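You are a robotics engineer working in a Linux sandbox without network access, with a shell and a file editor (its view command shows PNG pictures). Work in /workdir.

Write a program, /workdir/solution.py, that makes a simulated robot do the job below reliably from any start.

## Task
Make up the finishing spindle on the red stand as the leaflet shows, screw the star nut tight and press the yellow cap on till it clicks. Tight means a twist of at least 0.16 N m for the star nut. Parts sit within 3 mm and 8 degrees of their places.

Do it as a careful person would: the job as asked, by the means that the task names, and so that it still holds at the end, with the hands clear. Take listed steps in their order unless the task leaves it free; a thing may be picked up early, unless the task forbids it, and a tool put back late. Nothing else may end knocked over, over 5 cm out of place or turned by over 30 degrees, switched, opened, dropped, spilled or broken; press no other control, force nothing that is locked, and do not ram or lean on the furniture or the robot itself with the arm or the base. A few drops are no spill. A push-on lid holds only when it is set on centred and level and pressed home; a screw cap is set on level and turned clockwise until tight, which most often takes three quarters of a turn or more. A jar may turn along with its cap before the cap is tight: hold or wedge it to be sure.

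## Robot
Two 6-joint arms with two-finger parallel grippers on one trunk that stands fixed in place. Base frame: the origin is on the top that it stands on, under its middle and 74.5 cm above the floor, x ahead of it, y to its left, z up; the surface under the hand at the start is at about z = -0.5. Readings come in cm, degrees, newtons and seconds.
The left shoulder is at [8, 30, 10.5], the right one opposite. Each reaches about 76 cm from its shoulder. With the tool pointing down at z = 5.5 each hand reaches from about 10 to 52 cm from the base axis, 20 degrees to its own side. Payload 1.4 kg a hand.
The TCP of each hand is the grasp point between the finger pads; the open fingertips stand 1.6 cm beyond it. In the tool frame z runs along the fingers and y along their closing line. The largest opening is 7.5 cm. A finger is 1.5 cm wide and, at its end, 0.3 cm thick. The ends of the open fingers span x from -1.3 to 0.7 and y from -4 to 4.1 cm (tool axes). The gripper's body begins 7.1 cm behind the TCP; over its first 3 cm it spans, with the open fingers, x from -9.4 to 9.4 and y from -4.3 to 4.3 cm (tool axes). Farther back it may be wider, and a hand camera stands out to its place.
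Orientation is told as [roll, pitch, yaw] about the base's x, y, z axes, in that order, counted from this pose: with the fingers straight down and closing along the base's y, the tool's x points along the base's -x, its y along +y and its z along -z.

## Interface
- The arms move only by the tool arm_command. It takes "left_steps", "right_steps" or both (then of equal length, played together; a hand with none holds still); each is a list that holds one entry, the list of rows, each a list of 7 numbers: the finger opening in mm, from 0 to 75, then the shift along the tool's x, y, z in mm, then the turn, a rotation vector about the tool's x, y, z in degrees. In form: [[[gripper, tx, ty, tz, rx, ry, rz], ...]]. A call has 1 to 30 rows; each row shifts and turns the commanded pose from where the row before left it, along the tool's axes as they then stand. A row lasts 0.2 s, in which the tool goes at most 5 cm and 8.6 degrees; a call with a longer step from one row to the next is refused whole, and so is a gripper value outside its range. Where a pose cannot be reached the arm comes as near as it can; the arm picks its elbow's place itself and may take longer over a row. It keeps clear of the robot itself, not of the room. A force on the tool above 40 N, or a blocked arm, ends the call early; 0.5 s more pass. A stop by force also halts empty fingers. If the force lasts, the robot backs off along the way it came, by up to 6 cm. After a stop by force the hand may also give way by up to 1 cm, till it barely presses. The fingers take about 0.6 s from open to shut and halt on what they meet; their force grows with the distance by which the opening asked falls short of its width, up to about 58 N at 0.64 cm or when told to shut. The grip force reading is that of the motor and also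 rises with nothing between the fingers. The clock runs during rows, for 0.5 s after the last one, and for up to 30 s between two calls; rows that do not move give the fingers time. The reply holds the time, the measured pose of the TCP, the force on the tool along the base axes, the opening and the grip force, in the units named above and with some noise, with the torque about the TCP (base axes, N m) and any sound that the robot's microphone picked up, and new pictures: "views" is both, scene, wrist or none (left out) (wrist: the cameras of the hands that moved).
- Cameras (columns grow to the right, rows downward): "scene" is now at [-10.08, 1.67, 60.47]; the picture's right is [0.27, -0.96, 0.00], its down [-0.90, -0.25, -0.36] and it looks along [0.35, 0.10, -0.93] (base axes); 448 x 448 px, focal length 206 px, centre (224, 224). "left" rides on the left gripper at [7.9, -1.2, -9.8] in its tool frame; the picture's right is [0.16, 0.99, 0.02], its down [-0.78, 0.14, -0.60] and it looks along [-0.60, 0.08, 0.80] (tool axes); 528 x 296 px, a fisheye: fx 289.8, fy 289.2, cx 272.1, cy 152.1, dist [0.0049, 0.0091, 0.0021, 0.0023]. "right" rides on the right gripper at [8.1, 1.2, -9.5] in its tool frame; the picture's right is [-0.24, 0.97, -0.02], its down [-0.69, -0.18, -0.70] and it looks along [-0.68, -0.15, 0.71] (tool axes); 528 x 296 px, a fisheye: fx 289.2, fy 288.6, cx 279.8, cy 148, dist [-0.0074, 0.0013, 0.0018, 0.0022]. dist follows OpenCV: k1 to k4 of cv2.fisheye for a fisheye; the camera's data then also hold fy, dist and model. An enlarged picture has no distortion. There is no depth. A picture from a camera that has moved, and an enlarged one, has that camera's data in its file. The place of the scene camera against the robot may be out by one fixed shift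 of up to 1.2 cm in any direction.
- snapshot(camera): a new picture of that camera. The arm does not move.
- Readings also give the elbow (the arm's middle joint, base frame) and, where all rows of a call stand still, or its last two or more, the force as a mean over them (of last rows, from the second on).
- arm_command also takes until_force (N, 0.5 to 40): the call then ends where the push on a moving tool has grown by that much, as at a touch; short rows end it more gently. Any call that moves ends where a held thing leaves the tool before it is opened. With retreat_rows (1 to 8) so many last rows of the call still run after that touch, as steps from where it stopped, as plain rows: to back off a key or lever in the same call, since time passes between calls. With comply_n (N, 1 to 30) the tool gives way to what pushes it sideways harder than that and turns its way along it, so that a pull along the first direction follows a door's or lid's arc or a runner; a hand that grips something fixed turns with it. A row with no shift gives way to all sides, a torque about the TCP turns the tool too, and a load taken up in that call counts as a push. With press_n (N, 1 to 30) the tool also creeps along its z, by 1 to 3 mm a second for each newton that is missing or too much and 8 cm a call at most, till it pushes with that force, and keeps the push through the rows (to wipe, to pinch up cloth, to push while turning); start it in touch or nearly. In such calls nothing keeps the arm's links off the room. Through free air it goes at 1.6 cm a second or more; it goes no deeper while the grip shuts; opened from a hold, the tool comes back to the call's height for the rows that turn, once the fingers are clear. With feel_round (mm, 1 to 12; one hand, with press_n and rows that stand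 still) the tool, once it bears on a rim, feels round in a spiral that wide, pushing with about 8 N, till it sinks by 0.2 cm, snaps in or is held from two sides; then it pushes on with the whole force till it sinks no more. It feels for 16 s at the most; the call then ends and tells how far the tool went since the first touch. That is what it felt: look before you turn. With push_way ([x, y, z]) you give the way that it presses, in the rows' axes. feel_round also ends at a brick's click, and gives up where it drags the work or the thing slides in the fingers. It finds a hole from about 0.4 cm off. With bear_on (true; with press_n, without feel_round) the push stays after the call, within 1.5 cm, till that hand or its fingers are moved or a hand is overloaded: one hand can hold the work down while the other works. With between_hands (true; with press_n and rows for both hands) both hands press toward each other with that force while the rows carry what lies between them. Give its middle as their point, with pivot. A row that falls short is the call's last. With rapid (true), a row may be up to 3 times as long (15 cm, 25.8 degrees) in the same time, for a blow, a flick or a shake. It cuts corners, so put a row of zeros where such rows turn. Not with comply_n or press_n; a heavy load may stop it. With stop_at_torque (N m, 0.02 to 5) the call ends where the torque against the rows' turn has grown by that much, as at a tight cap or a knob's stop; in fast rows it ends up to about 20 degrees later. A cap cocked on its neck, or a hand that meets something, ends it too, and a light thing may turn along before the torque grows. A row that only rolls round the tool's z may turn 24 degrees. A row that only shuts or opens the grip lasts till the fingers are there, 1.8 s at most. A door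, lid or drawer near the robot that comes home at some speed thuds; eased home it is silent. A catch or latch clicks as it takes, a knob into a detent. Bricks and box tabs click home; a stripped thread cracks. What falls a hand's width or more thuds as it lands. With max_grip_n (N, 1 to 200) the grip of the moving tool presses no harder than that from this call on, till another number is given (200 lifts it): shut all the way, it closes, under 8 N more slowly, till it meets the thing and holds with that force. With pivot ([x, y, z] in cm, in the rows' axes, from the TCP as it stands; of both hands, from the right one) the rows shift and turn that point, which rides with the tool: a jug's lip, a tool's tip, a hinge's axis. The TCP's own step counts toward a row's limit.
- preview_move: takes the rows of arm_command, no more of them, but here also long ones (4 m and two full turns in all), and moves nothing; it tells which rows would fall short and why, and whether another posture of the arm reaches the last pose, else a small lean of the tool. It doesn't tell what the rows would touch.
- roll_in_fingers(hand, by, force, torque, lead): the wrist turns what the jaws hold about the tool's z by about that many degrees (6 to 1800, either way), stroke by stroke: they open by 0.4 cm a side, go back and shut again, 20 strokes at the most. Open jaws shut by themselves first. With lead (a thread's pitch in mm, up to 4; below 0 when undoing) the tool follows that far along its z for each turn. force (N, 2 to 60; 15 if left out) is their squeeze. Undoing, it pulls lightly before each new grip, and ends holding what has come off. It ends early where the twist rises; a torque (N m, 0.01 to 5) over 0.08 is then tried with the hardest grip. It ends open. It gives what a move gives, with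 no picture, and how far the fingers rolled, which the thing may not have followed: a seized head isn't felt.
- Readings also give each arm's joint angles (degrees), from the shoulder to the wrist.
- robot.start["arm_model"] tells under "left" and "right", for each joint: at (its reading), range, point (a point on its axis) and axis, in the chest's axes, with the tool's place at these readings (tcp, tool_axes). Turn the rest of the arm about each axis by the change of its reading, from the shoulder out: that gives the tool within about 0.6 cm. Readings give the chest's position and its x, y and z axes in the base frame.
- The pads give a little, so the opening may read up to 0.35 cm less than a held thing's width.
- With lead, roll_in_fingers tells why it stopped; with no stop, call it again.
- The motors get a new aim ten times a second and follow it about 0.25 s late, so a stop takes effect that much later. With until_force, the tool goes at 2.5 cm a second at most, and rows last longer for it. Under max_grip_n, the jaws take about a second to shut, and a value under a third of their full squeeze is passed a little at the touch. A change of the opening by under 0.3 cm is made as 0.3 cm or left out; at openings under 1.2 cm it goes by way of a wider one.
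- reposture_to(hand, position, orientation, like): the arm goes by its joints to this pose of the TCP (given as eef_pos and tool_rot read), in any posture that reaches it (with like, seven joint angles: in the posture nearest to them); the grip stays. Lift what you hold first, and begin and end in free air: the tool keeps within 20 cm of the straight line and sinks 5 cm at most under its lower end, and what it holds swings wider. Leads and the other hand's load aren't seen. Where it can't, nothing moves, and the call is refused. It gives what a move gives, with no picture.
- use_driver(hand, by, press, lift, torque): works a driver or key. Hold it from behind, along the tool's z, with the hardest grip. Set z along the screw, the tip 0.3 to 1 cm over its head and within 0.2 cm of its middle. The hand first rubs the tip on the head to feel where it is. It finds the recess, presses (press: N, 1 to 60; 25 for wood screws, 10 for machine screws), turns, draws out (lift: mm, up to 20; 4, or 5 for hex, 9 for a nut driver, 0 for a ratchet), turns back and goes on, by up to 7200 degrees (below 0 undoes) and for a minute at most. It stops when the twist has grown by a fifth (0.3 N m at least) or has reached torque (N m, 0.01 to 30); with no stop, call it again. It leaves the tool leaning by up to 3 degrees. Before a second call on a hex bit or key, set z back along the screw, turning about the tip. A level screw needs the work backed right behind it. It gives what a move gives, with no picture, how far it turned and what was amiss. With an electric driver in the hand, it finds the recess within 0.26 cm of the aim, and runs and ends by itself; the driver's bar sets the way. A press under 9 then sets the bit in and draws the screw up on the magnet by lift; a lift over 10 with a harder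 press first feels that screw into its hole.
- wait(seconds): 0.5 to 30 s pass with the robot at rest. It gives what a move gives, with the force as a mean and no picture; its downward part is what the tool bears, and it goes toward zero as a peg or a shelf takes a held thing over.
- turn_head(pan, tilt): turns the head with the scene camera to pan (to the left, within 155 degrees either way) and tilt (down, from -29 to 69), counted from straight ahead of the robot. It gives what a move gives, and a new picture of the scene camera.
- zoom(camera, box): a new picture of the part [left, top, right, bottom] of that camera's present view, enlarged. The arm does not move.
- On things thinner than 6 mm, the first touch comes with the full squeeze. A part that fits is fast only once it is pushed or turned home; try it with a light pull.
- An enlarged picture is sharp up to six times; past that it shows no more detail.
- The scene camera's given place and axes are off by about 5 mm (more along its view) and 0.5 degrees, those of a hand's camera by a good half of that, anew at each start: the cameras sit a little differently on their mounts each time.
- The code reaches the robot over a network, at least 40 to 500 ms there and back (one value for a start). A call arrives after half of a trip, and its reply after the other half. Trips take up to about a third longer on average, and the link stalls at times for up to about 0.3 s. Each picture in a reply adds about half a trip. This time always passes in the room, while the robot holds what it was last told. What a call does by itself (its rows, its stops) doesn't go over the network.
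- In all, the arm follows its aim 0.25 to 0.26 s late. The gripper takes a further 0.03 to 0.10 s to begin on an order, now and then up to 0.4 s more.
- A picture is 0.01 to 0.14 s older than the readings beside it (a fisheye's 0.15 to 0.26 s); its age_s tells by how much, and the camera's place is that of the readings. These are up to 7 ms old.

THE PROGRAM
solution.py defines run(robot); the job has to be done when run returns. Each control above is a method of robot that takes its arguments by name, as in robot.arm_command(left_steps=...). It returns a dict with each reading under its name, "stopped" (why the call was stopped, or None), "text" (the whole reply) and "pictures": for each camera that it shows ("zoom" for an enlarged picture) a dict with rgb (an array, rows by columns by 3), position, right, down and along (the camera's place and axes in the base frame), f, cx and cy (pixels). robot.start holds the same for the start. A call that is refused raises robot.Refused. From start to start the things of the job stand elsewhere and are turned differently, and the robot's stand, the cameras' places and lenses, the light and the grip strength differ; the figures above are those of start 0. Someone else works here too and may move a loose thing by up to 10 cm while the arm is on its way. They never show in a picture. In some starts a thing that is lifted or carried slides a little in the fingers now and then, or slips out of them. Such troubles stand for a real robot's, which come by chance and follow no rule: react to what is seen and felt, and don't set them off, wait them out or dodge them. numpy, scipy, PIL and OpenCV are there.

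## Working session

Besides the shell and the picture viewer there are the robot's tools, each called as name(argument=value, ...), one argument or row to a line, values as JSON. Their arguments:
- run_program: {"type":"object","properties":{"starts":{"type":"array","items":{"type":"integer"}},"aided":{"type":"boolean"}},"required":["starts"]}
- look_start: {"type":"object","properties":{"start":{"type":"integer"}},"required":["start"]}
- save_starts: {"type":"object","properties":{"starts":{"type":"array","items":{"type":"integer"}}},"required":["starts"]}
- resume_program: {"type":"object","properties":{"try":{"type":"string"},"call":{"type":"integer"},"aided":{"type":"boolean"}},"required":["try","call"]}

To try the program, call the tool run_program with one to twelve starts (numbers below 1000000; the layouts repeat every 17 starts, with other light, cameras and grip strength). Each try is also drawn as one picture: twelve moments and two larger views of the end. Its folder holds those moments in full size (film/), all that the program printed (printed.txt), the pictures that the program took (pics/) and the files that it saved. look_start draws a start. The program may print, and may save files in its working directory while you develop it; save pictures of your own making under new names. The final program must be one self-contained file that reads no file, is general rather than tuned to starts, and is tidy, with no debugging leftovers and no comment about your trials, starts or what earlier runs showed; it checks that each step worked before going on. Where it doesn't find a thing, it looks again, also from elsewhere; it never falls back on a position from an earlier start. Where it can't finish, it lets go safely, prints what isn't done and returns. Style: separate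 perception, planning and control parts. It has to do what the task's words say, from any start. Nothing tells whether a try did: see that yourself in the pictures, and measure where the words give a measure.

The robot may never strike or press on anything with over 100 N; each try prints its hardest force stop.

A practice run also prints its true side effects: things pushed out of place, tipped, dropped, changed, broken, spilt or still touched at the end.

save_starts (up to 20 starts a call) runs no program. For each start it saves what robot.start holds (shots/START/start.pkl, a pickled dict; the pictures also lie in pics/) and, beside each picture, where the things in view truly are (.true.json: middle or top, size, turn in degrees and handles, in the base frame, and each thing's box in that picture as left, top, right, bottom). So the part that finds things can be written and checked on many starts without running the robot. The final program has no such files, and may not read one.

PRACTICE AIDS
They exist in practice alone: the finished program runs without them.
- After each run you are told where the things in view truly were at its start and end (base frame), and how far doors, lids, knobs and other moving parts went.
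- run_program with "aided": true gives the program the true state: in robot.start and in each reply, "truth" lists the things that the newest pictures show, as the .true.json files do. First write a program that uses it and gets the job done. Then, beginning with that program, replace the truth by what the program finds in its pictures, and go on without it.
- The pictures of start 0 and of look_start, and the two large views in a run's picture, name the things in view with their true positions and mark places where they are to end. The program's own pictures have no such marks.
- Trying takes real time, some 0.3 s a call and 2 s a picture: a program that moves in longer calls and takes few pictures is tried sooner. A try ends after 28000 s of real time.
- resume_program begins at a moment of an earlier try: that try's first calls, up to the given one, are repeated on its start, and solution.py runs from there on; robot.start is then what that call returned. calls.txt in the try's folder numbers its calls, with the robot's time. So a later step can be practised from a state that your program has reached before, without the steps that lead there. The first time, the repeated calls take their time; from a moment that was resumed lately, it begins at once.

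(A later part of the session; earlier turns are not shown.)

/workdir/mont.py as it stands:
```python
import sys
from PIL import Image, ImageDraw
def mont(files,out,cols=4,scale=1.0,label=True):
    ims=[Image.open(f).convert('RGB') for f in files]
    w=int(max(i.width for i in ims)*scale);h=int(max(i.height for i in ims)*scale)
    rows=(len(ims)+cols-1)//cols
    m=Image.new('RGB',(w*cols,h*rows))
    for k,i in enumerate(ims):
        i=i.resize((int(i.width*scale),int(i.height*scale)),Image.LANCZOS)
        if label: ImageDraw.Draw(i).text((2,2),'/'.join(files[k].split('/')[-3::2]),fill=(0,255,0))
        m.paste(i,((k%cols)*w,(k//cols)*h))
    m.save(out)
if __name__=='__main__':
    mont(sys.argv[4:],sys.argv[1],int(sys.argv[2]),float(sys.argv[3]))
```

```bash
cd /workdir && sed -n 417,545p runs/046_start419/log.txt | cut -c1-170
```

```text
   on_spindle flange 0.1
===== star nut t515
CHECKPOINT 354
    sight 129 #355 off [0.   0.   0.01] lean [-0.07 -0.05] yaw 39.4 (15.4) sup 0.76
    sight 130 #355 off [ 1.31  0.91 -2.3 ] lean [-0.46 -0.29] yaw 39.3 (5.3) sup 0.76
   close_up star nut [26.19 24.35 -0.49] yaw 39 like 0.76
   best_pick True 1.85 right [26.19 24.35 -0.49] tilt 38.0 az 39.36
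   best_pick False
  r grip #357 t518 [ 31.78 -34.27  36.14] miss [-0.21  0.32  0.86] g 5.94 lag [-0.54 -0.41  0.68 -1.14 -0.44  0.47] --+---
  r swing #361 t528 [21.97 20.8   7.86] miss [ 0.06 -0.03  0.07] g 5.94 lag [ 0.23 -0.39  0.71 -1.31  0.84  0.4 ] +-+-++
    sight 131 #362 off [0.94 0.05 0.77] lean [ 0.1  -1.26] yaw 36.9 (-2.5) sup 0.81
    cal [25.6  -6.16 -0.58 -8.33] 0.993 [-2.01 -0.01 -0.73  1.3   2.02  1.3   0.58  1.32  0.57]
  r move #363 t532 [26.84 23.87  4.28] miss [0.43 0.01 0.97] g 5.94 lag [-0.4   1.54 -0.76  1.12 -1.2  -0.21] -+-+--
    sight 132 #364 off [ 0.01 -0.07 -0.14] lean [ 0.26 -0.41] yaw 37.1 (-0.1) sup 0.79
    cal [25.55 -6.14 -0.57 -8.31] 0.993 [-1.88 -0.01 -0.77  1.33  2.06  1.31  0.57  1.36  0.57]
  r move #365 t533 [26.45 23.81  1.92] miss [ 0.14 -0.01 -0.07] g 5.94 lag [-0.28  1.38  0.82 -1.32 -1.4  -0.65] -++--0
  r settle #365 t533 [26.45 23.81  1.92] miss [ 0.14 -0.01 -0.07] g 5.94 lag [-0.28  1.38  0.82 -1.32 -1.4  -0.65] -++--0
  r move #366 t535 [26.4  23.92  1.34] miss [0.1  0.1  0.15] g 5.94 lag [-0.21  1.4   1.02 -1.28 -1.52 -0.65] -++--0
  r grip #367 t536 [26.38 23.89  1.22] miss [0.08 0.07 0.03] g 4.05 lag [-0.2   1.53  0.5  -0.83 -1.42 -0.63] -++--0
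  r move #368 t538 [26.27 23.45  3.14] miss [-0.03 -0.37 -1.05] g 4.05 lag [-0.08 -1.04 -1.41  0.97 -1.09 -0.57] ---+-0
    sight 133 #369 off [-0.12 -0.08  0.02] lean [0.83 1.34] yaw 37.2 (0.5) sup 0.68
    sight 134 #369 off [-0.13 -0.08  0.02] lean [0.83 1.34] yaw 37.1 (0.4) sup 0.68
    held tilt 38.1 twist 0.5 tip [ 0.14 -0.01  0.18] roll 0.2
    < 373 arm_command stopped in row 10 (right hand): the held thing left the tool; the commanded pose is now the measured one
PRINT Setback: the right arm did not finish a move: stopped in row 10 (right hand): the held thing left the tool; the commanded pose is now the measured one.
  r grip #375 t546 [29.88 17.44 13.71] miss [-0.04  0.02  0.  ] g 5.92 lag [-0.09 -0.06  0.08 -0.05 -0.09  0.  ] 000000
  r swing #378 t555 [ 31.84 -34.23  35.57] miss [-0.15  0.35  0.29] g 5.92 lag [-1.14 -0.73  1.16 -1.54 -1.81 -0.78] --+---
    sight 135 on spindle [-0.29 -0.18  1.83] lean [0.72 1.63] sup 0.13 like -0.02
   on_spindle star nut None
    sight 136 #381 off [ 0.01 -0.01 -0.01] lean [-0.08 -0.  ] yaw 48.2 (24.2) sup 0.62
    sight 137 #381 off [ 1.67  0.86 -2.34] lean [-0.73 -0.03] yaw 48.1 (4.2) sup 0.62
   close_up star nut [34.69 22.65 -0.58] yaw 48 like 0.62
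   best_pick True 0.32 left [34.69 22.65 -0.58] tilt 34.0 az -11.81
   best_pick False
  l grip #383 t558 [31.37 34.68 35.71] miss [-0.43  0.53  0.48] g 5.96 lag [ 0.36 -0.8   1.12 -1.49  1.08  0.98] +-+--+
  l swing #386 t562 [29.41 23.35  7.52] miss [-0.07 -0.39 -0.28] g 5.96 lag [-0.43  0.75  0.85 -0.86 -0.43 -1.01] -++-+-
    sight 138 #387 off [ 1.33  0.07 -0.76] lean [-0.3  -0.59] yaw 46.3 (-1.9) sup 0.62
    cal [25.6  -6.13 -0.61 -8.31] 0.993 [-3.32 -0.23 -0.   -4.17 -3.19 -2.52  0.26 -0.16 -0.02]
  l move #388 t566 [35.51 23.04  2.5 ] miss [-0.1   0.2   0.05] g 5.96 lag [ 0.35  0.8   1.16 -1.72  0.07  1.06] +++-++
    sight 139 #389 off [ 0.03 -0.2  -0.02] lean [-0.26 -0.34] yaw 46.4 (0.1) sup 0.61
    cal [25.67 -6.11 -0.72 -8.28] 0.994 [-3.21 -0.33  0.27 -4.33 -3.16 -2.51  0.35 -0.19 -0.04]
  l move #390 t567 [35.65 22.67  1.25] miss [ 0.06 -0.04  0.1 ] g 5.96 lag [-0.61  0.9   1.27 -1.75  0.58 -1.19] -++---
  l settle #390 t567 [35.65 22.67  1.25] miss [ 0.06 -0.04  0.1 ] g 5.96 lag [-0.61  0.9   1.27 -1.75  0.58 -1.19] -++---
  l move #391 t569 [35.62 22.61  0.92] miss [ 0.04 -0.1   0.57] g 5.96 lag [-0.37  1.82  1.85 -2.95  0.79 -0.92] -++--0
  l grip #392 t570 [36.14 22.54  0.95] miss [ 0.55 -0.16  0.6 ] g 4.07 lag [-0.35  1.44  1.68 -1.19  1.07 -0.88] -++--0
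  l move #393 t572 [35.32 22.73  3.11] miss [-0.27  0.02 -0.24] g 4.07 lag [-0.34 -1.05 -1.29  0.4   1.   -0.83] 0--+00
    sight 140 #394 off [-0.21  0.08 -0.1 ] lean [ 1.14 -1.58] yaw -12.8 (0.5) sup 0.24
    sight 141 #394 off [ 2.05 -0.16  1.27] lean [ 7.38 -1.02] yaw -45.2 (-32.0) sup 0.53
    held tilt 40.4 twist 28.2 tip [-1.87 -0.3  -1.33] roll 0.9
  l swing #398 t580 [23.52 -4.55 24.11] miss [-0.68 -0.47 -0.29] g 4.03 lag [ 0.01  0.84  0.65 -1.14 -0.7  -0.85] -++---
    sight 142 #399 off [-0.18 -0.03  0.01] lean [-0.11  0.16] yaw -8.3 (-0.0) sup 0.47
    cal [25.66 -6.11 -0.72 -8.26] 0.994 [-3.19 -0.32  0.24 -4.29 -3.14 -2.51  0.35 -0.18 -0.07]
  l move #400 t582 [23.95 -4.32 24.12] miss [-0.08 -0.21 -0.28] g 4.03 lag [ 0.25 -0.62  0.13 -0.44 -0.65 -0.55] -0+0--
    sight 143 #401 off [-0.1   0.03  0.01] lean [-0.13  0.14] yaw -8.3 (-0.0) sup 0.45
    cal [25.66 -6.1  -0.7  -8.25] 0.994 [-3.18 -0.29  0.18 -4.22 -3.14 -2.52  0.33 -0.18 -0.1 ]
    sight 144 #402 off [-0.08 -0.23  0.1 ] lean [0.   0.37] yaw -104.4 (-11.2) sup 0.23
    sight 145 #402 off [ 0.21 -0.42 -0.68] lean [ 4.91 -8.52] yaw -104.9 (-11.7) sup 0.28
    held tilt 50.3 twist 16.8 tip [-2.2  -0.28 -1.04] roll 0.9
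  l move #403 t586 [23.94 -3.61 23.76] miss [ 0.1  -0.09  0.17] g 4.03 lag [ 0.22 -1.52  1.03 -1.7  -0.75  0.72] 0-+-0+
  l settle #410 t592 [23.82 -3.55 23.6 ] miss [-0.01 -0.03  0.02] g 4.03 lag [ 0.23 -1.44 -1.18 -1.78  0.8  -0.99] +---++
  l move #411 t594 [23.87 -3.72 23.23] miss [ 0.04 -0.2   2.45] g 4.03 lag [ 0.24  0.72  1.94 -0.65  0.63 -1.  ] +-+-++
  l move #412 t596 [23.81 -3.65 23.42] miss [-0.03 -0.12  0.24] g 4.03 lag [ 0.31  1.27 -1.62  1.59  0.73 -0.87] ++-+00
  l move #413 t598 [23.81 -3.6  23.17] miss [ 0.02 -0.22  2.38] g 4.03 lag [ 0.34  0.79  1.68 -0.37  0.64 -0.73] +-+-++
  l move #414 t600 [23.84 -3.62 23.41] miss [ 0.05 -0.24  0.23] g 4.03 lag [ 0.39  1.03 -1.19  1.85  0.8  -0.75] ++-+++
  l move #415 t601 [23.81 -3.62 23.18] miss [-0.   -0.22  2.4 ] g 4.03 lag [ 0.4   0.57  2.08 -0.86  0.58 -0.33] +-+-++
  l move #416 t603 [23.83 -3.53 23.38] miss [ 0.02 -0.13  0.2 ] g 4.03 lag [ 0.39  1.06 -1.04  2.13  0.72 -0.5 ] ++-+00
  l move #417 t605 [23.85 -3.57 23.18] miss [-0.   -0.27  2.4 ] g 4.03 lag [ 0.39  0.55  2.04 -0.71  0.46 -0.33] +-+-++
  l move #418 t607 [23.78 -3.43 23.32] miss [-0.07 -0.13  0.14] g 4.03 lag [ 0.5   1.03 -0.84  2.21  0.71 -0.45] ++-++0
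  l move #419 t608 [23.78 -3.45 23.12] miss [ 0.02 -0.12  2.34] g 4.03 lag [-0.31  0.84  1.68 -0.63 -1.08 -0.46] --+-00
  l move #420 t610 [23.83 -3.42 23.34] miss [ 0.06 -0.09  0.16] g 4.03 lag [-0.22  1.2  -0.96  2.73 -0.73 -0.64] -+-+00
  l move #421 t612 [23.82 -3.56 23.2 ] miss [-0.06 -0.18  2.42] g 4.03 lag [ 0.62  0.7   2.03 -0.93  0.53 -0.26] +-+-00
  l move #422 t614 [23.87 -3.42 23.36] miss [-0.01 -0.05  0.18] g 4.03 lag [ 0.54  1.16 -0.61  2.57  0.64 -0.5 ] ++-+00
  l move #423 t616 [23.85 -3.37 23.1 ] miss [ 0.03 -0.1   2.32] g 4.03 lag [ 0.32  0.71  1.89 -0.91  0.19 -0.35] 0-+-00
  l move #424 t617 [23.84 -3.27 23.25] miss [ 0.02 -0.    0.07] g 4.03 lag [ 0.39  1.47 -1.    3.09  0.43 -0.54] 0+-+00
  l move #425 t619 [23.59 -3.35 20.74] miss [-0.2   0.07 -0.04] g 4.03 lag [-0.23 -1.44  1.08 -2.44 -1.12 -0.38] --+--0
    sight 146 #426 off [ 0.05 -0.07 -0.37] lean [-0.16  0.92] yaw -104.9 (-0.0) sup 0.26
    sight 147 #426 off [ 0.53 -1.17 -0.29] lean [-1.84 -0.28] yaw -120.5 (-15.7) sup 0.31
    held tilt 49.2 twist 1.1 tip [-3.49 -0.21 -0.68] roll -1.3
  l move #427 t622 [23.58 -3.37 20.46] miss [-0.26  0.16  0.78] g 4.03 lag [-0.19 -0.17  1.41 -2.55 -1.08 -0.44] -0+--0
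    < 428 arm_command heard: thud
  l grip #428 t622 [23.74 -3.56 20.42] miss [-0.09 -0.03  0.75] g 6.03 lag [-0.2  -0.09  0.74 -1.15 -0.92 -0.42] -0+--0
  l move #429 t624 [23.74 -3.57 20.42] miss [-0.1  -0.04  0.75] g 6.03 lag [-0.19 -0.11  0.75 -1.15 -0.92 -0.41] 00+-00
  l move #430 t625 [23.56 -2.95 23.47] miss [-0.28  0.57 -1.11] g 6.03 lag [-0.28  1.18 -1.7   1.46 -0.77 -0.72] -+-+-0
  l swing #432 t632 [31.77 34.66 36.17] miss [-0.22  0.07  0.89] g 6.03 lag [-0.03 -0.38  0.65  0.2   0.59  0.85] +-+-+0
    sight 148 on spindle [-0.33  0.01 -0.43] lean [-4.16 -0.92] sup 0.09 like -0.01
   on_spindle star nut None
    sight 149 #435 off [-0.01 -0.    0.  ] lean [-0.07 -0.05] yaw -7.0 (-31.0) sup 0.74
    sight 150 #435 off [ 1.9   0.62 -2.12] lean [-0.48 -0.3 ] yaw -7.0 (3.2) sup 0.75
   close_up star nut [46.32 17.73 -0.7 ] yaw 53 like 0.74
   best_pick True 0.31 left [46.32 17.73 -0.7 ] tilt 34.0 az -7.04
   best_pick False
  l grip #437 t634 [31.77 34.65 36.17] miss [-0.22  0.06  0.89] g 6.03 lag [ 0.02 -0.38  0.64  0.19  0.64  0.86] +-+-+0
  l swing #440 t640 [40.51 18.63  7.45] miss [-0.42  0.24 -0.16] g 6.03 lag [-0.55  1.03  0.99 -1.41 -1.25 -1.12] -++---
    sight 151 #441 off [ 0.43 -0.79 -0.05] lean [-0.28 -0.18] yaw -8.8 (-1.8) sup 0.81
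    cal [25.72 -6.1  -0.76 -8.22] 0.994 [-3.1  -0.28  0.32 -4.31 -3.13 -2.52  0.33 -0.23 -0.12]
  l move #442 t643 [46.69 16.55  3.35] miss [ 0.35 -0.51  0.35] g 6.03 lag [ 0.42  0.74 -0.7  -1.57  0.87  0.78] ++--++
    sight 152 #443 off [-0.04 -0.11 -0.02] lean [-0.18 -0.07] yaw -8.8 (-0.1) sup 0.73
    cal [25.78 -6.1  -0.82 -8.2 ] 0.995 [-3.02 -0.27  0.45 -4.41 -3.12 -2.51  0.3  -0.24 -0.14]
  l move #444 t645 [46.55 16.72  2.2 ] miss [ 0.24 -0.29  0.47] g 6.03 lag [-0.25  1.    1.51 -1.66  0.53  0.84] 0++-00
  l settle #449 t650 [46.43 17.06  1.74] miss [0.13 0.04 0.01] g 6.03 lag [-0.57  1.22 -1.38  1.44  0.65  0.15] -+-+++
  l move #450 t651 [45.93 17.03  0.84] miss [-0.38  0.01 -0.09] g 6.03 lag [-0.45  1.41  0.86 -1.51  0.49 -0.15] 0++-+0
  l grip #451 t652 [46.13 16.98  0.89] miss [-0.17 -0.04 -0.05] g 4.07 lag [-0.45  1.35  0.85 -0.94  0.54 -0.18] 0++-+0
  l move #452 t654 [45.76 17.    2.86] miss [-0.54 -0.01 -1.07] g 4.07 lag [-0.34 -1.61 -1.58  0.83  0.51 -0.15] ---+00
    sight 153 #453 off [ 0.1  -0.04  0.06] lean [ 1.3  -0.82] yaw -9.0 (0.4) sup 0.63
    sight 154 #453 off [ 0.1  -0.04  0.06] lean [ 1.3  -0.82] yaw -9.0 (0.4) sup 0.63
    held tilt 33.4 twist 0.4 tip [-0.1   0.02  0.14] roll -0.2
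  l swing #457 t663 [25.26 -5.94 25.9 ] miss [-0.3  -0.31  0.06] g 4.07 lag [ 0.2   0.8  -0.87  0.56  0.68  0.6 ] -+-+++
    sight 155 #458 off [0.11 0.12 0.05] lean [0.26 0.07] yaw -8.2 (-0.0) sup 0.55
    cal [25.78 -6.1  -0.83 -8.18] 0.995 [-3.06 -0.3   0.5  -4.46 -3.16 -2.56  0.32 -0.25 -0.09]
  l move #459 t664 [25.71 -5.69 25.87] miss [ 0.06 -0.17 -0.02] g 4.07 lag [ 0.32 -0.44 -0.5   0.61  0.85  0.91] +0-+++
    sight 156 #460 off [-0.04 -0.    0.  ] lean [0.25 0.17] yaw -8.2 (-0.0) sup 0.55
    cal [25.78 -6.1  -0.83 -8.18] 0.995 [-3.05 -0.3   0.51 -4.48 -3.16 -2.54  0.33 -0.25 -0.07]
    sight 157 #461 off [ 0.1  -0.13 -0.04] lean [-0.11  0.28] yaw -61.0 (-0.3) sup 0.61
    sight 158 #461 off [ 0.11 -0.13 -0.04] lean [-0.12  0.28] yaw -61.0 (-0.3) sup 0.62
    held tilt 33.1 twist 0.0 tip [-0.26 -0.01  0.18] roll -0.2
  l move #462 t667 [25.55 -5.31 24.63] miss [ 0.13  0.2  -0.26] g 4.07 lag [-0.13 -2.03  1.29 -1.49 -0.92 -0.83] --+---
  l settle #470 t675 [25.43 -5.49 24.85] miss [ 0.01  0.03 -0.04] g 4.07 lag [0.37 1.03 0.73 0.85 0.9  0.94] +++++-
  l move #471 t677 [25.45 -5.5  22.25] miss [0.03 0.01 0.17] g 4.07 lag [ 0.18 -2.03  1.47 -1.88  0.51  0.82] 0-+-0-
    sight 159 #472 off [-0.02  0.03  0.01] lean [ 0.28 -0.01] yaw -61.3 (0.0) sup 0.60
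    sight 160 #472 off [-0.05  0.04  0.02] lean [ 0.28 -0.07] yaw -60.8 (0.6) sup 0.64
    held tilt 33.2 twist 0.6 tip [-0.2   0.02  0.16] roll -0.2
  l move #473 t679 [25.39 -5.48 21.66] miss [-0.02  0.03  0.68] g 4.07 lag [ 0.23 -1.44  1.66 -1.87  0.46  0.62] +-+-+0
  l grip #474 t680 [25.45 -5.66 21.47] miss [ 0.03 -0.15  0.5 ] g 5.96 lag [ 0.33 -1.42  1.05 -0.98  0.59  0.72] +-+-+0
  l move #475 t681 [25.45 -5.66 21.47] miss [ 0.03 -0.15  0.5 ] g 5.96 lag [ 0.33 -1.42  1.05 -0.98  0.59  0.72] +-+-+0
  l move #476 t683 [25.44 -5.59 26.  ] miss [ 0.03 -0.07  0.11] g 5.96 lag [ 0.29  1.2  -1.26  1.22  0.37  0.62] ++-++0
  l swing #478 t689 [31.55 34.79 35.45] miss [-0.44  0.21  0.17] g 5.96 lag [ 0.77 -0.65  1.01 -1.29  1.34  0.9 ] +-+---
    sight 161 on spindle [-0.11 -0.07  1.4 ] lean [-0.65 -0.18] sup 0.67 like 0.67
   on_spindle star nut 1.4
  l grip #480 t691 [31.56 34.79 35.48] miss [-0.43  0.21  0.2 ] g 5.96 lag [ 0.77 -0.61  0.95 -1.18  1.33  0.91] +-+---
```

```bash
cd /workdir && ls runs/046_start419 | head -20; python mont.py pics/m1.png 4 0.7 runs/046_start419/s{137,138,139,140,141,144,145,147,164,165}.jpg; sed -n 735,780p runs/046_start419/log.txt | cut -c1-150
```

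```text
calls.txt
ck109.pkl
ck146.pkl
ck186.pkl
ck244.pkl
ck284.pkl
ck319.pkl
ck354.pkl
ck70.pkl
ck782.pkl
ck840.pkl
film
film.png
log.txt
on048.pkl
on060.pkl
on074.pkl
on091.pkl
on105.pkl
on117.pkl
  l move #672 t1136 [25.2  -5.83 21.23] miss [-0.04  0.03  0.3 ] g 5.96 lag [-0.21 -1.22  1.58 -1.83 -0.81 -0.65] --+-0- F [3.6, -5.1, 4.9] M [0.11, 0
  l settle #675 t1139 [25.18 -5.74 20.81] miss [-0.06  0.12 -0.13] g 5.96 lag [-0.27 -1.72 -1.21 -1.34 -1.01 -0.4 ] ----0- F [0.6, 0.8, -4.7] M [0.08,
  l move #676 t1141 [25.21 -5.99 21.16] miss [-0.05 -0.17  0.23] g 5.96 lag [ 0.47 -1.61  0.84 -1.13  0.95  1.08] +-+-++ F [3.3, -9.0, 6.5] M [0.11, 0
  l grip #677 t1143 [25.39 -5.82 21.18] miss [0.13 0.   0.24] g 4.09 lag [ 0.25 -1.47  0.66 -1.06  1.13  0.62] +-+-++ F [2.8, -8.5, 6.0] M [0.24, 0.03
  l move #678 t1144 [25.39 -5.82 21.15] miss [ 0.12 -0.01  0.22] g 4.09 lag [ 0.57 -1.54  1.1  -1.21  1.87  2.41] +-+-++ F [1.9, -9.1, 7.2] M [0.26, -
  l move #679 t1146 [25.42 -5.82 21.13] miss [ 0.14 -0.02  0.2 ] g 4.1 lag [ 0.46 -1.65  1.24 -1.39  1.91  3.5 ] +-+-++ F [2.8, -10.6, 7.3] M [0.25, -
  l move #680 t1147 [25.39 -5.79 21.14] miss [ 0.1  -0.    0.21] g 4.12 lag [ 0.4  -1.6   1.24 -1.51  1.8   4.09] +-+-++ F [1.3, -9.9, 6.8] M [0.19, -
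  l move #681 t1148 [25.37 -5.76 21.15] miss [0.07 0.01 0.22] g 4.18 lag [ 0.4  -1.66  1.38 -1.76  1.95  5.  ] +-+-++ F [1.1, -10.0, 7.0] M [0.28, -0.
  l move #682 t1149 [25.42 -5.79 21.14] miss [ 0.11 -0.03  0.21] g 4.21 lag [ 0.36 -1.81  1.55 -1.79  1.98  5.23] +-+-++ F [1.3, -9.2, 5.7] M [0.2, -0
   TWIST 0.86
  l grip #684 t1151 [25.48 -5.81 21.17] miss [-0.02 -0.01  0.  ] g 6.01 lag [ 0.16  0.04 -0.09  0.13  0.38  0.21] 000000 F [0.1, -0.2, -0.1] M [0.02, 
  l move #685 t1152 [25.54 -5.89 22.11] miss [ 0.04 -0.09 -0.05] g 6.01 lag [ 0.14  1.14 -1.24  1.12  0.14  0.39] 0+-+00 F [-4.3, 7.9, -6.9] M [-0.12,
  l move #686 t1154 [25.59 -5.71 25.9 ] miss [0.02 0.01 0.01] g 6.01 lag [ 0.53  1.25 -1.41  1.28  1.16  1.06] ++-+++ F [-7.0, 7.7, -10.0] M [-0.11, -
  l swing #688 t1160 [31.36 34.54 35.74] miss [-0.63 -0.04  0.46] g 6.01 lag [-0.14 -0.27  0.81 -1.37  0.23  0.56] +-+-0- F [1.8, -2.5, 5.5] M [-0.09,
    sight 164 on spindle [-0.27  0.28 -0.11] lean [1.53 0.76] sup 0.25 like 0.25
   on_spindle star nut None
   hand scan [46.47 17.76 -0.82]
  l swing #693 t1166 [33.63 21.78 18.24] miss [ 0.01  0.13 -0.13] g 7.51 lag [-0.32  0.88 -1.3   1.01 -0.74  0.25] -+-+-+ F [-6.3, 2.4, -7.4] M [-0.07
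  l swing #696 t1172 [32.1  34.26 35.38] miss [ 0.11 -0.32  0.1 ] g 7.51 lag [ 0.28 -0.33  0.91 -1.21  0.72  0.76] +-+-+- F [2.1, -3.5, 5.1] M [-0.09,
   hand scan [46.47 17.76 -0.82]
  l swing #714 t1191 [26.17 13.27 35.16] miss [-0.05  0.24 -0.12] g 7.51 lag [-0.37 -0.06  0.8   0.59 -0.59 -0.82] --++-+ F [2.8, 2.7, 2.0] M [0.03, -
  r swing #716 t1196 [ 26.41 -12.52  35.3 ] miss [0.19 0.52 0.02] g 7.51 lag [ 0.04  0.31 -0.89  1.24 -1.13 -0.53] ++-+-- F [1.0, -1.5, -5.3] M [0.14,
  l swing #735 t1219 [24.81 48.72 35.31] miss [0.14 0.06 0.03] g 7.51 lag [ 0.48  0.63 -1.21 -1.    0.81  0.72] ++--+- F [1.4, -2.8, -6.3] M [-0.11, 0
  r swing #737 t1226 [ 24.34 -48.77  34.99] miss [-0.32 -0.11 -0.29] g 7.51 lag [-0.5  -0.42  0.68  1.01  0.87  0.64] --++++ F [2.4, -0.8, 5.4] M [-0.
   hand scan [40.57 -8.56 -0.83]
  r swing #757 t1249 [ 32.11 -19.36  18.54] miss [-0.14 -0.25  0.2 ] g 7.51 lag [ 0.54  1.06 -1.2   0.99 -0.93 -0.76] ++-+-- F [-5.8, -3.2, -5.4] M [-
  r swing #760 t1255 [ 32.09 -34.53  35.51] miss [0.1  0.06 0.22] g 7.51 lag [-0.64 -0.53  0.91 -1.25  0.86  0.54] --+-++ F [2.3, 0.9, 6.8] M [0.0, 0.
   hand scan [40.57 -8.56 -0.83]
  l swing #763 t1262 [35.51  3.71 18.71] miss [-0.05 -0.18  0.36] g 7.51 lag [-0.27  1.67 -2.02  1.53  0.85  0.89] -+-+++ F [-9.3, 5.8, -7.8] M [-0.01
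  l swing #766 t1269 [32.09 34.96 35.12] miss [ 0.1   0.38 -0.16] g 7.51 lag [ 0.23 -0.72  1.2  -1.45 -0.18 -0.87] +-+--- F [1.8, -2.2, 5.3] M [0.07, 
   hand scan [14.   46.   -0.83]
  l swing #769 t1275 [12.11 47.07 11.97] miss [ 0.01 -0.33 -0.45] g 7.51 lag [ 0.22  0.5   1.05  0.96 -0.91  0.71] ++++-+ F [2.0, -1.8, 2.8] M [0.04, 
  l swing #772 t1282 [31.9  34.33 36.01] miss [-0.09 -0.25  0.73] g 7.51 lag [ 0.29 -0.69 -0.95 -1.58  0.91 -0.98] ----+- F [1.2, -0.4, -2.7] M [0.11,
   hand scan [14.   46.   -0.83]
   hand scan [ 14.   -46.    -0.83]
  r swing #776 t1291 [ 16.11 -45.35  12.25] miss [-0.15 -0.04 -0.17] g 7.51 lag [-0.48  0.78  0.78  1.05 -1.28  0.58] -+++-+ F [1.0, 0.0, 2.4] M [-0.1
  r swing #780 t1300 [ 31.96 -34.44  35.4 ] miss [-0.02  0.14  0.12] g 7.51 lag [ 0.09 -0.63 -0.83 -1.55  0.66 -0.55] +---+- F [-0.2, -4.2, -4.3] M [0
   hand scan [ 14.   -46.    -0.83]
PRINT Setback: the star nut is nowhere to be seen.
    sight 165 on spindle [-0.13 -0.06  0.22] lean [-0.62 -0.17] sup 0.63 like 0.63
   on_spindle star nut 0.2
===== thread cap t1302
CHECKPOINT 782
    sight 166 #783 off [-0.01  0.01 -0.01] lean [-0.03 -0.04] yaw -0.0 (-0.0) sup 0.90
    sight 167 #783 off [ 0.96  0.06 -2.53] lean [-0.2  -0.91] yaw -0.0 (5.2) sup 0.90
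    sight 168 #783 off [-0.02  0.02  0.  ] lean [ 0.03 -0.  ] yaw -5.0 (-173.0) sup 0.49
```

View /workdir/pics/m1.png

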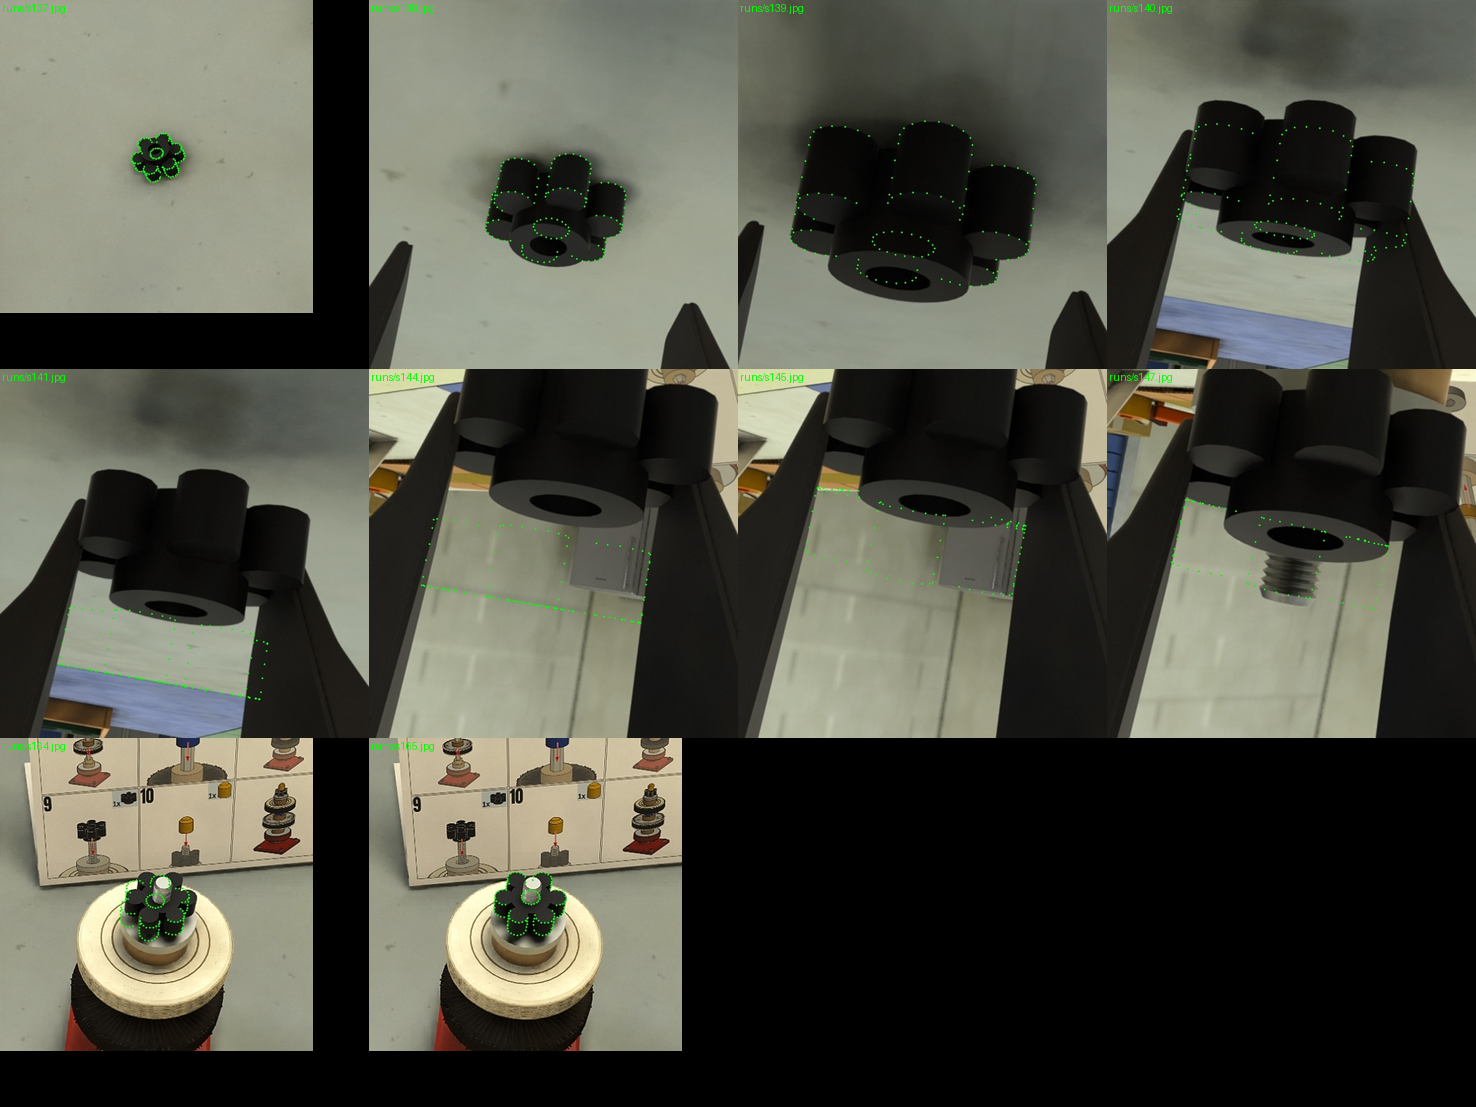

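```bash
cd /workdir && cat dev/c_shapes.py dev/e_world.py dev/f_sight.py
```

```text
def ring_shape(radius, height):
    shape = Shape().barrel(radius, 0, radius, height, 4)
    return shape.circle(radius, 0, 48).circle(radius, height, 48).circle(1.0, 0, 28).circle(1.0, height, 28)


def wheel_shape(radius, face):
    shape = Shape().barrel(radius, 0.3, radius, 1.9, 6).barrel(radius, 1.9, face, 2.2).barrel(2.39, 2.2, 2.39, 3.8, 8)
    shape.circle(radius, 0.3, 64).circle(radius, 1.9, 64).circle(face, 2.22, 64)
    return shape.circle(2.39, 2.2, 48).circle(2.39, 3.8, 64).loop(polygon(1.01, 6), 3.8, 6)


def nut_shape():
    shape = Shape().barrel(1.3, 0, 1.3, 2.0).circle(0.6, 2.0, 20)
    for angle in range(0, 360, 60):
        at, arc = 1.73 * heading(angle)[:2], (angle - 105, angle + 105)
        shape.barrel(0.64, 0.7, 0.64, 2.0, 4, at).circle(0.64, 2.0, 10, at, arc).circle(0.64, 0.7, 10, at, arc)
    return shape


def cap_shape():
    shape = Shape().barrel(1.095, 0, 1.095, 1.6, 8).barrel(1.095, 1.6, 0.7, 2.0)
    return shape.circle(1.095, 0, 32).circle(1.095, 1.6, 32).circle(0.7, 2.0, 24)


def shaft_shape(length):
    """The six-sided shaft with its thread. The origin is the tip."""
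    wide, narrow = polygon(0.985, 6), polygon(0.64, 6)
    shape = Shape().block(wide, -length, wide, -3.93, 24).loop(wide, -3.93, 5).block(wide, -3.93, narrow, -3.44, 4)
    shape.barrel(0.59, -3.44, 0.59, -0.2, 20).barrel(0.59, -0.2, 0.5, 0)
    return shape.circle(0.59, -3.44, 24).circle(0.59, -0.2, 24).circle(0.5, 0, 32)


def stand_shape():
    wide, top = polygon(6.5 * 2 ** 0.5, 4, 45), polygon(6.1 * 2 ** 0.5, 4, 45)
    shape = Shape().block(wide, 0.4, wide, 0.95).block(wide, 0.95, top, 1.4)
    shape.loop(wide, 0.5, 16).loop(wide, 0.95, 16).loop(top, 1.4, 16)
    for at in polygon(5 * 2 ** 0.5, 4, 45):
        bolt = polygon(0.7, 6, 30, at)
        shape.block(bolt, 1.4, bolt, 1.85).loop(bolt, 1.4, 2).loop(bolt, 1.85, 2)
    shape.barrel(4.0, 1.4, 2.6, 2.6).circle(4.0, 1.4, 32).circle(2.6, 2.6, 32)
    shape.barrel(1.8, 2.6, 1.8, COLLAR).circle(1.8, 2.6, 32).circle(1.8, COLLAR, 32)
    return shape.add(shaft_shape(TIP - COLLAR), TIP)


def spindle_shape(stack):
    """The upper end of the spindle with what of the stack reaches up to it. The origin is the tip."""
    shape, z = shaft_shape(12), COLLAR - TIP
    for kind in stack:
        if z > -11:
            shape.add(kind.shape, z)
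        z += kind.height
    return shape


def fingers_shape(opening):
    """The outline of both fingers as the hand's camera sees it, in the tool frame."""
    corners = np.array([[0.59, 2.03, -4.19], [0.59, 0.77, -1.2], [0.58, 0.56, 0.02], [0.59, 0.28, 1.55],
                        [0.52, 0.02, 1.58], [-0.59, 0.0, 1.47], [-3.1, 0.09, -1.28]]) + [0, opening / 2, 0]
    shape = Shape()
    for finger in (corners, corners * [1, -1, 1]):
        for a, b, count in zip(finger, finger[1:], (14, 10, 10, 4, 8, 14)):
            shape.line(a, b, count)
    return shape


def leaflet_shape():
    """The leaflet's border and the lines between its panels, one unit wide, from the middle of its lower edge."""
    shape = Shape().loop(on_leaflet(np.array([[0, 0], [1, 0], [1, 1], [0, 1]]))[:, :2], 0, 40)
    for across in PANEL_COLUMNS[1:-1]:
        shape.line(*on_leaflet(np.array([[across, PANEL_ROWS[0]], [across, PANEL_ROWS[-1]]])), 20)
    for down in PANEL_ROWS[:-1]:
        shape.line(*on_leaflet(np.array([[PANEL_COLUMNS[0], down], [PANEL_COLUMNS[-1], down]])), 20)
    return shape


def on_leaflet(shares):
    """Points in the leaflet's frame for shares of the page's width and height, counted from its upper left corner."""
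    return np.stack([shares[..., 0] - 0.5, 1 - shares[..., 1], 0 * shares[..., 0]], -1) * LEAFLET_SIZE


@dataclass(frozen=True, eq=False)
class Kind:
    """A kind of part at nominal size, with its origin in the middle of its underside.

    At face (radius, height) it has its colour, relative to the mat's grey.
    It is gripped across grip_radius, with the fingers' lowest corner at fingertip, best with them leaning by tilt.
    If it is not round, such grips repeat with a period (degrees). If it lies on its side, upright is the kind when standing.
    """

    name: str
    shape: Shape
    radius: float
    height: float
    face: tuple
    colour: tuple
    grip_radius: float
    fingertip: tuple
    tilt: float
    period: int = 0
    force: float = 45
    upright: "Kind" = None

    def on_its_side(self):
        radius = self.grip_radius
        return replace(self, shape=LyingShape(self.shape, radius, self.height), radius=np.hypot(radius, self.height / 2),
                       height=2 * radius, face=(0.6, 1.7 * radius), fingertip=(0, 0, radius - 0.7), period=180, upright=self)

    def guesses(self, place, scale):
        """The part at a place, turned in all the ways that make it look different."""
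        yaws = range(0, 360, 24) if self.upright else range(0, 60, 12) if self is NUT else (0,)
        return [Sighting(self.shape, Pose(place, turn(2, yaw)), scale) for yaw in yaws]


COLLAR, SHOULDER, TIP = 3.0, 19.4, 23.03
FLANGE = Kind("flange", ring_shape(2.59, 0.8), 2.6, 0.8, (1.8, 0.8), (1.4, 1.4, 1.4), 2.6, (-0.15, 0, 0.05), 36)
SHORT_SPACER = Kind("short spacer", ring_shape(1.69, 1.4), 1.7, 1.4, (1.35, 1.4), (1.5, 1.25, 0.55), 1.7, (-0.2, 0, 0.1), 36)
LONG_SPACER = Kind("long spacer", ring_shape(1.69, 2.2), 1.7, 2.2, (1.35, 2.2), (0.4, 0.65, 1.3), 1.7, (-0.2, 0, 0.5), 36)
DRUM = Kind("scouring drum", wheel_shape(5.0, 4.6), 5.0, 3.8, (3.9, 2.2), (1.6, 1.6, 1.7), 2.1, (-0.2, 0, 2.35), 36, 60)
BRISTLE = Kind("bristle wheel", wheel_shape(5.95, 5.7), 6.0, 3.8, (4.6, 2.2), (0.3, 0.25, 0.25), 2.1, (-0.2, 0, 2.35), 36, 60)
MOP = Kind("calico mop", wheel_shape(5.63, 5.3), 5.6, 3.8, (4.3, 2.2), (1.5, 1.5, 1.35), 2.1, (-0.2, 0, 2.35), 36, 60)
NUT = Kind("star nut", nut_shape(), 2.4, 2.0, (1.1, 2.0), (0.33, 0.33, 0.35), 2.1, (0.0, 0, 0.2), 32, 60)
CAP = Kind("thread cap", cap_shape(), 1.1, 2.0, (0.5, 2.0), (1.55, 1.3, 0.4), 1.1, (-0.2, 0, 0.35), 26, force=15)
WHEELS = (DRUM, BRISTLE, MOP)
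TOPPLED = [kind.on_its_side() for kind in (SHORT_SPACER, LONG_SPACER, CAP)]
STAND, BORE = stand_shape(), Shape().loop(polygon(1.01, 6), 3.8, 8)
LEAFLET_SIZE = np.array([1.0, 0.714, 0.0])
LEAFLET_SLOPE = 60.0
PANEL_COLUMNS, PANEL_ROWS = np.linspace(0.02, 0.98, 5), np.linspace(0.1, 0.98, 4)
LEAFLET = leaflet_shape()


# ======================================================================================
# Perception: what is known of the bench, and of the robot's own errors
# ======================================================================================


@dataclass(eq=False)
class Part:
    """A loose part. Its lookout is the parked arms' swing and the head's pan with which it can be seen, if any."""

    kind: Kind
    pose: Pose
    lookout: tuple = (0, 0)
    turn_known: bool = False
    askew: bool = False
    approaches: list = field(default_factory=list)

    @property
    def role(self):
        return self.kind.upright or self.kind

    def overlaps(self, other):
        """Whether the other part rules this one out. Only a wheel is taken to lie on other things."""
        least = 4 * (other.kind in WHEELS) if self.kind in WHEELS else 0.85 * (self.kind.radius + other.kind.radius)
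        return np.linalg.norm((self.pose.p - other.pose.p)[:2]) < least


@dataclass
class World:
    """The stand's x axis points at a corner of its shaft. Stand and parts share one scale."""

    stand: Pose
    scale: float
    leaflet: Sighting = None
    loose: list = field(default_factory=list)
    stack: list = field(default_factory=list)
    last_place: np.ndarray = None

    @property
    def table(self):
        return self.stand.p[2]

    @property
    def tip(self):
        return self.stand.p + TIP * self.scale * UP

    @property
    def seat(self):
        """Where the next part comes to rest."""
        return self.stand.p + (COLLAR + sum(kind.height for kind in self.stack)) * self.scale * UP

    def parts(self, kind):
        return [part for part in self.loose if part.role is kind]

    def forget(self, part):
        self.loose.remove(part)
        self.last_place = part.pose.p

    def behind_leaflet(self, point, eye):
        a, b = self.leaflet.pose.inverse()([point, eye]) / self.leaflet.scale
        x, y, _ = a + (b - a) * a[2] / (a[2] - b[2])
        return a[2] * b[2] < 0 and abs(x) < 0.5 and 0 < y < LEAFLET_SIZE[1]

    def hides(self, point, eye):
        """Whether the leaflet or the stack lies in the line of sight."""
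        z = COLLAR
        for kind in self.stack:
            z += kind.height
            share = (self.table + z * self.scale - point[2]) / (eye[2] - point[2])
            if 0.1 < share < 1 and np.linalg.norm((point + share * (eye - point) - self.stand.p)[:2]) < kind.radius:
                return True
        return self.behind_leaflet(point, eye)

    def vacant(self, place, radius):
        gaps = [np.linalg.norm(place - part.pose.p) - part.kind.radius for part in self.loose]
        return min(gaps + [np.linalg.norm(place - self.stand.p) - 12]) > radius and not self.behind_leaflet(place, self.tip)

    def relative(self, point):
        return (point - self.stand.p) / self.scale

    def correct(self, stand, scale):
        """Adopt a better place and size of the stand; all that was found relative to it goes along."""
        for thing in self.loose + [self.leaflet]:
            thing.pose = Pose(stand.p + scale * self.relative(thing.pose.p), thing.pose.R)
        self.leaflet.scale *= scale / self.scale
        self.stand, self.scale = stand, scale


class Calibration:
    """Reconciles the hand cameras' sightings with the scene camera's.

    Unknown are the stand's place, turn and scale, and for each arm the offsets of its joints and their sag.
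    The stand's square plate leaves open a quarter turn, which the close views of its shaft decide.
    """

    SPREAD = np.array([5, 5, 1, 1.5, 0.1] + 2 * [2.5, 2, 2.5, 2.5, 2.5, 2.5, 0.8, 0.8, 0.8])
    ON_TABLE = np.array([0.45, 0.45, 0.1, 0.6, 0.6, np.inf])
    ON_SHAFT = np.array([0.08, 0.08, 0.08, 1.0, 1.0, 1.5])
    ON_STACK = np.array([0.08, 0.08, 0.12, 1.0, 1.0, np.inf])

    def __init__(self, world, scene_camera):
        self.world = world
        self.begin(scene_camera)

    def begin(self, scene_camera):
        """Start out from the stand as the scene camera saw it from this place."""
        world = self.world
        self.scene_camera, self.scene_relative = scene_camera, world.relative(scene_camera)
        self.prior = np.concatenate([world.stand.p, [world.stand.yaw, world.scale], np.zeros(18)])
        self.values = self.prior.copy()
        self.records = {hand: [] for hand in HANDS}

    def scene_shift(self, values=None):
        values = self.values if values is None else values
        return values[:3] + values[4] * self.scene_relative - self.scene_camera

    def joint_error(self, hand, q, values=None):
        """True less read joint angles."""
        own = (self.values if values is None else values)[5:].reshape(2, 9)[HANDS.index(hand)]
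        leans = np.sin(np.radians(np.cumsum(q[..., 1:4], -1)))
        loads = leans @ np.array([[0.7, 0, 0], [0.5, 0.8, 0], [0.2, 0.3, 1]])
        return own[:6] + (loads * own[6:]) @ np.eye(6)[1:4]

    def misfit(self, values):
        rows = []
        for hand in (hand for hand in HANDS if self.records[hand]):
            q, eye, sight, axes, landmark, spread = map(np.array, zip(*self.records[hand]))
            *_, tcp, R = ARMS[hand].chain(q + self.joint_error(hand, q, values))
            place = tcp + np.einsum("nij,nj->ni", R, eye + values[4] * sight) - values[:3] - values[4] * landmark
            axes = R @ axes
            spin = wrap(bearing(axes[..., 0]) - values[3], 60)
            rows.append(np.column_stack([place, np.degrees(axes[:, :2, 2]), spin]) / spread)
        change = values - self.prior
        change[3] = wrap(change[3], 90)
        return np.concatenate([change / self.SPREAD, self.scene_shift(values) / 0.8, *np.vstack(rows)])

    def learn(self, hand, q, eye, seen, landmark, spread):
        """Take in a sighting (seen, and the eye that saw it, in the tool frame) at the read joint angles q."""
        sight = (seen.p - eye) / self.world.scale
        self.records[hand].append((q, eye, sight, seen.R, self.world.relative(landmark), spread))
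        turned = self.values + 90 * np.eye(len(self.values))[3]
        self.values = min(self.values, turned, key=lambda values: np.abs(self.misfit(values)).sum().round(3))
        for round_ in range(5):
            misfit = self.misfit(self.values)
            weight = 1 / np.sqrt(1 + (misfit / 3) ** 2 * (round_ > 0))
            weight[:len(self.prior) + 3] = 1
            slopes = np.column_stack([(self.misfit(self.values + 1e-3 * step) - misfit) / 1e-3
                                      for step in np.diag(self.SPREAD)])
            self.values -= self.SPREAD * np.linalg.lstsq(slopes * weight[:, None], misfit * weight, rcond=None)[0]
        self.world.correct(Pose(self.values[:3].copy(), turn(2, self.values[3])), self.values[4])


# ======================================================================================
# Perception: close views from a hand's camera
# ======================================================================================


def sight_fingers(view, opening):
    guess = Sighting(fingers_shape(opening), Pose(np.zeros(3)), 1.0)
    edges = Edges(view, blur=0.8)
    found = best_of([refine(edges.slid(near, 0.7), [edges], [0.3, 0.3, 0.3, 0, 0, 0, 0])
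                     for near in variations(guess, view, depths=(-1, -0.5, 0, 0.5, 1))])
    return found if found.support > 0.45 else guess


def sight_close(view, guess, doubt, spins=(0,)):
    """A thing that stands within about doubt (cm) of the guess."""
    depths = np.linspace(-doubt, doubt, 2 * int(doubt / 0.6) + 1 + 2 * (doubt < 0.6))
    leans = (-4, 0, 4) if doubt > 2 else (0,)
    freedom = [1, 1, 1, 0.5 + doubt, 0.5 + doubt, 4, 0]
    return search(view, variations(guess, view, depths, leans, leans, spins), doubt + 0.5, freedom)


def sight_bore(view, wheel):
    """The wheel, spun about its axis until its six-sided bore fits the picture."""
    edges = [Edges(view, blur=0.8)]
    bores = variations(replace(wheel, shape=BORE), view, spins=range(-30, 30, 6))
    bore = best_of([refine(guess, edges, [0.05, 0.05, 0.05, 0, 0, 5, 0], (3, 2, 1.5)) for guess in bores])
    return Edges(view).rated(wheel.nudged([0, 0, 0, *(wrap(bore.pose.yaw - wheel.pose.yaw) * wheel.pose.axis), 0]))


def sight_held(view, guess, closing_line):
    """A part in the fingers, where it may have slid or swivelled, though not along their closing line."""
    spins = (-12, 0, 12) if guess.shape is NUT.shape else (0,)
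    freedom = [1, 1, 1, 4, 4, 4, 0]
    unmoved = search(view, variations(guess, view, (-0.4, 0, 0.4), (-4, 0, 4), spins=spins), 0.4, freedom)
    moved = search(view, variations(guess, view, (-1, -0.5, 0, 0.5, 1), range(-16, 17, 4), spins=spins), 1.5, freedom,
                   doubt=lambda found: abs((found.pose.p - guess.pose.p) @ closing_line) > 0.5)
    return moved if moved.support > unmoved.support + 0.03 else unmoved
```

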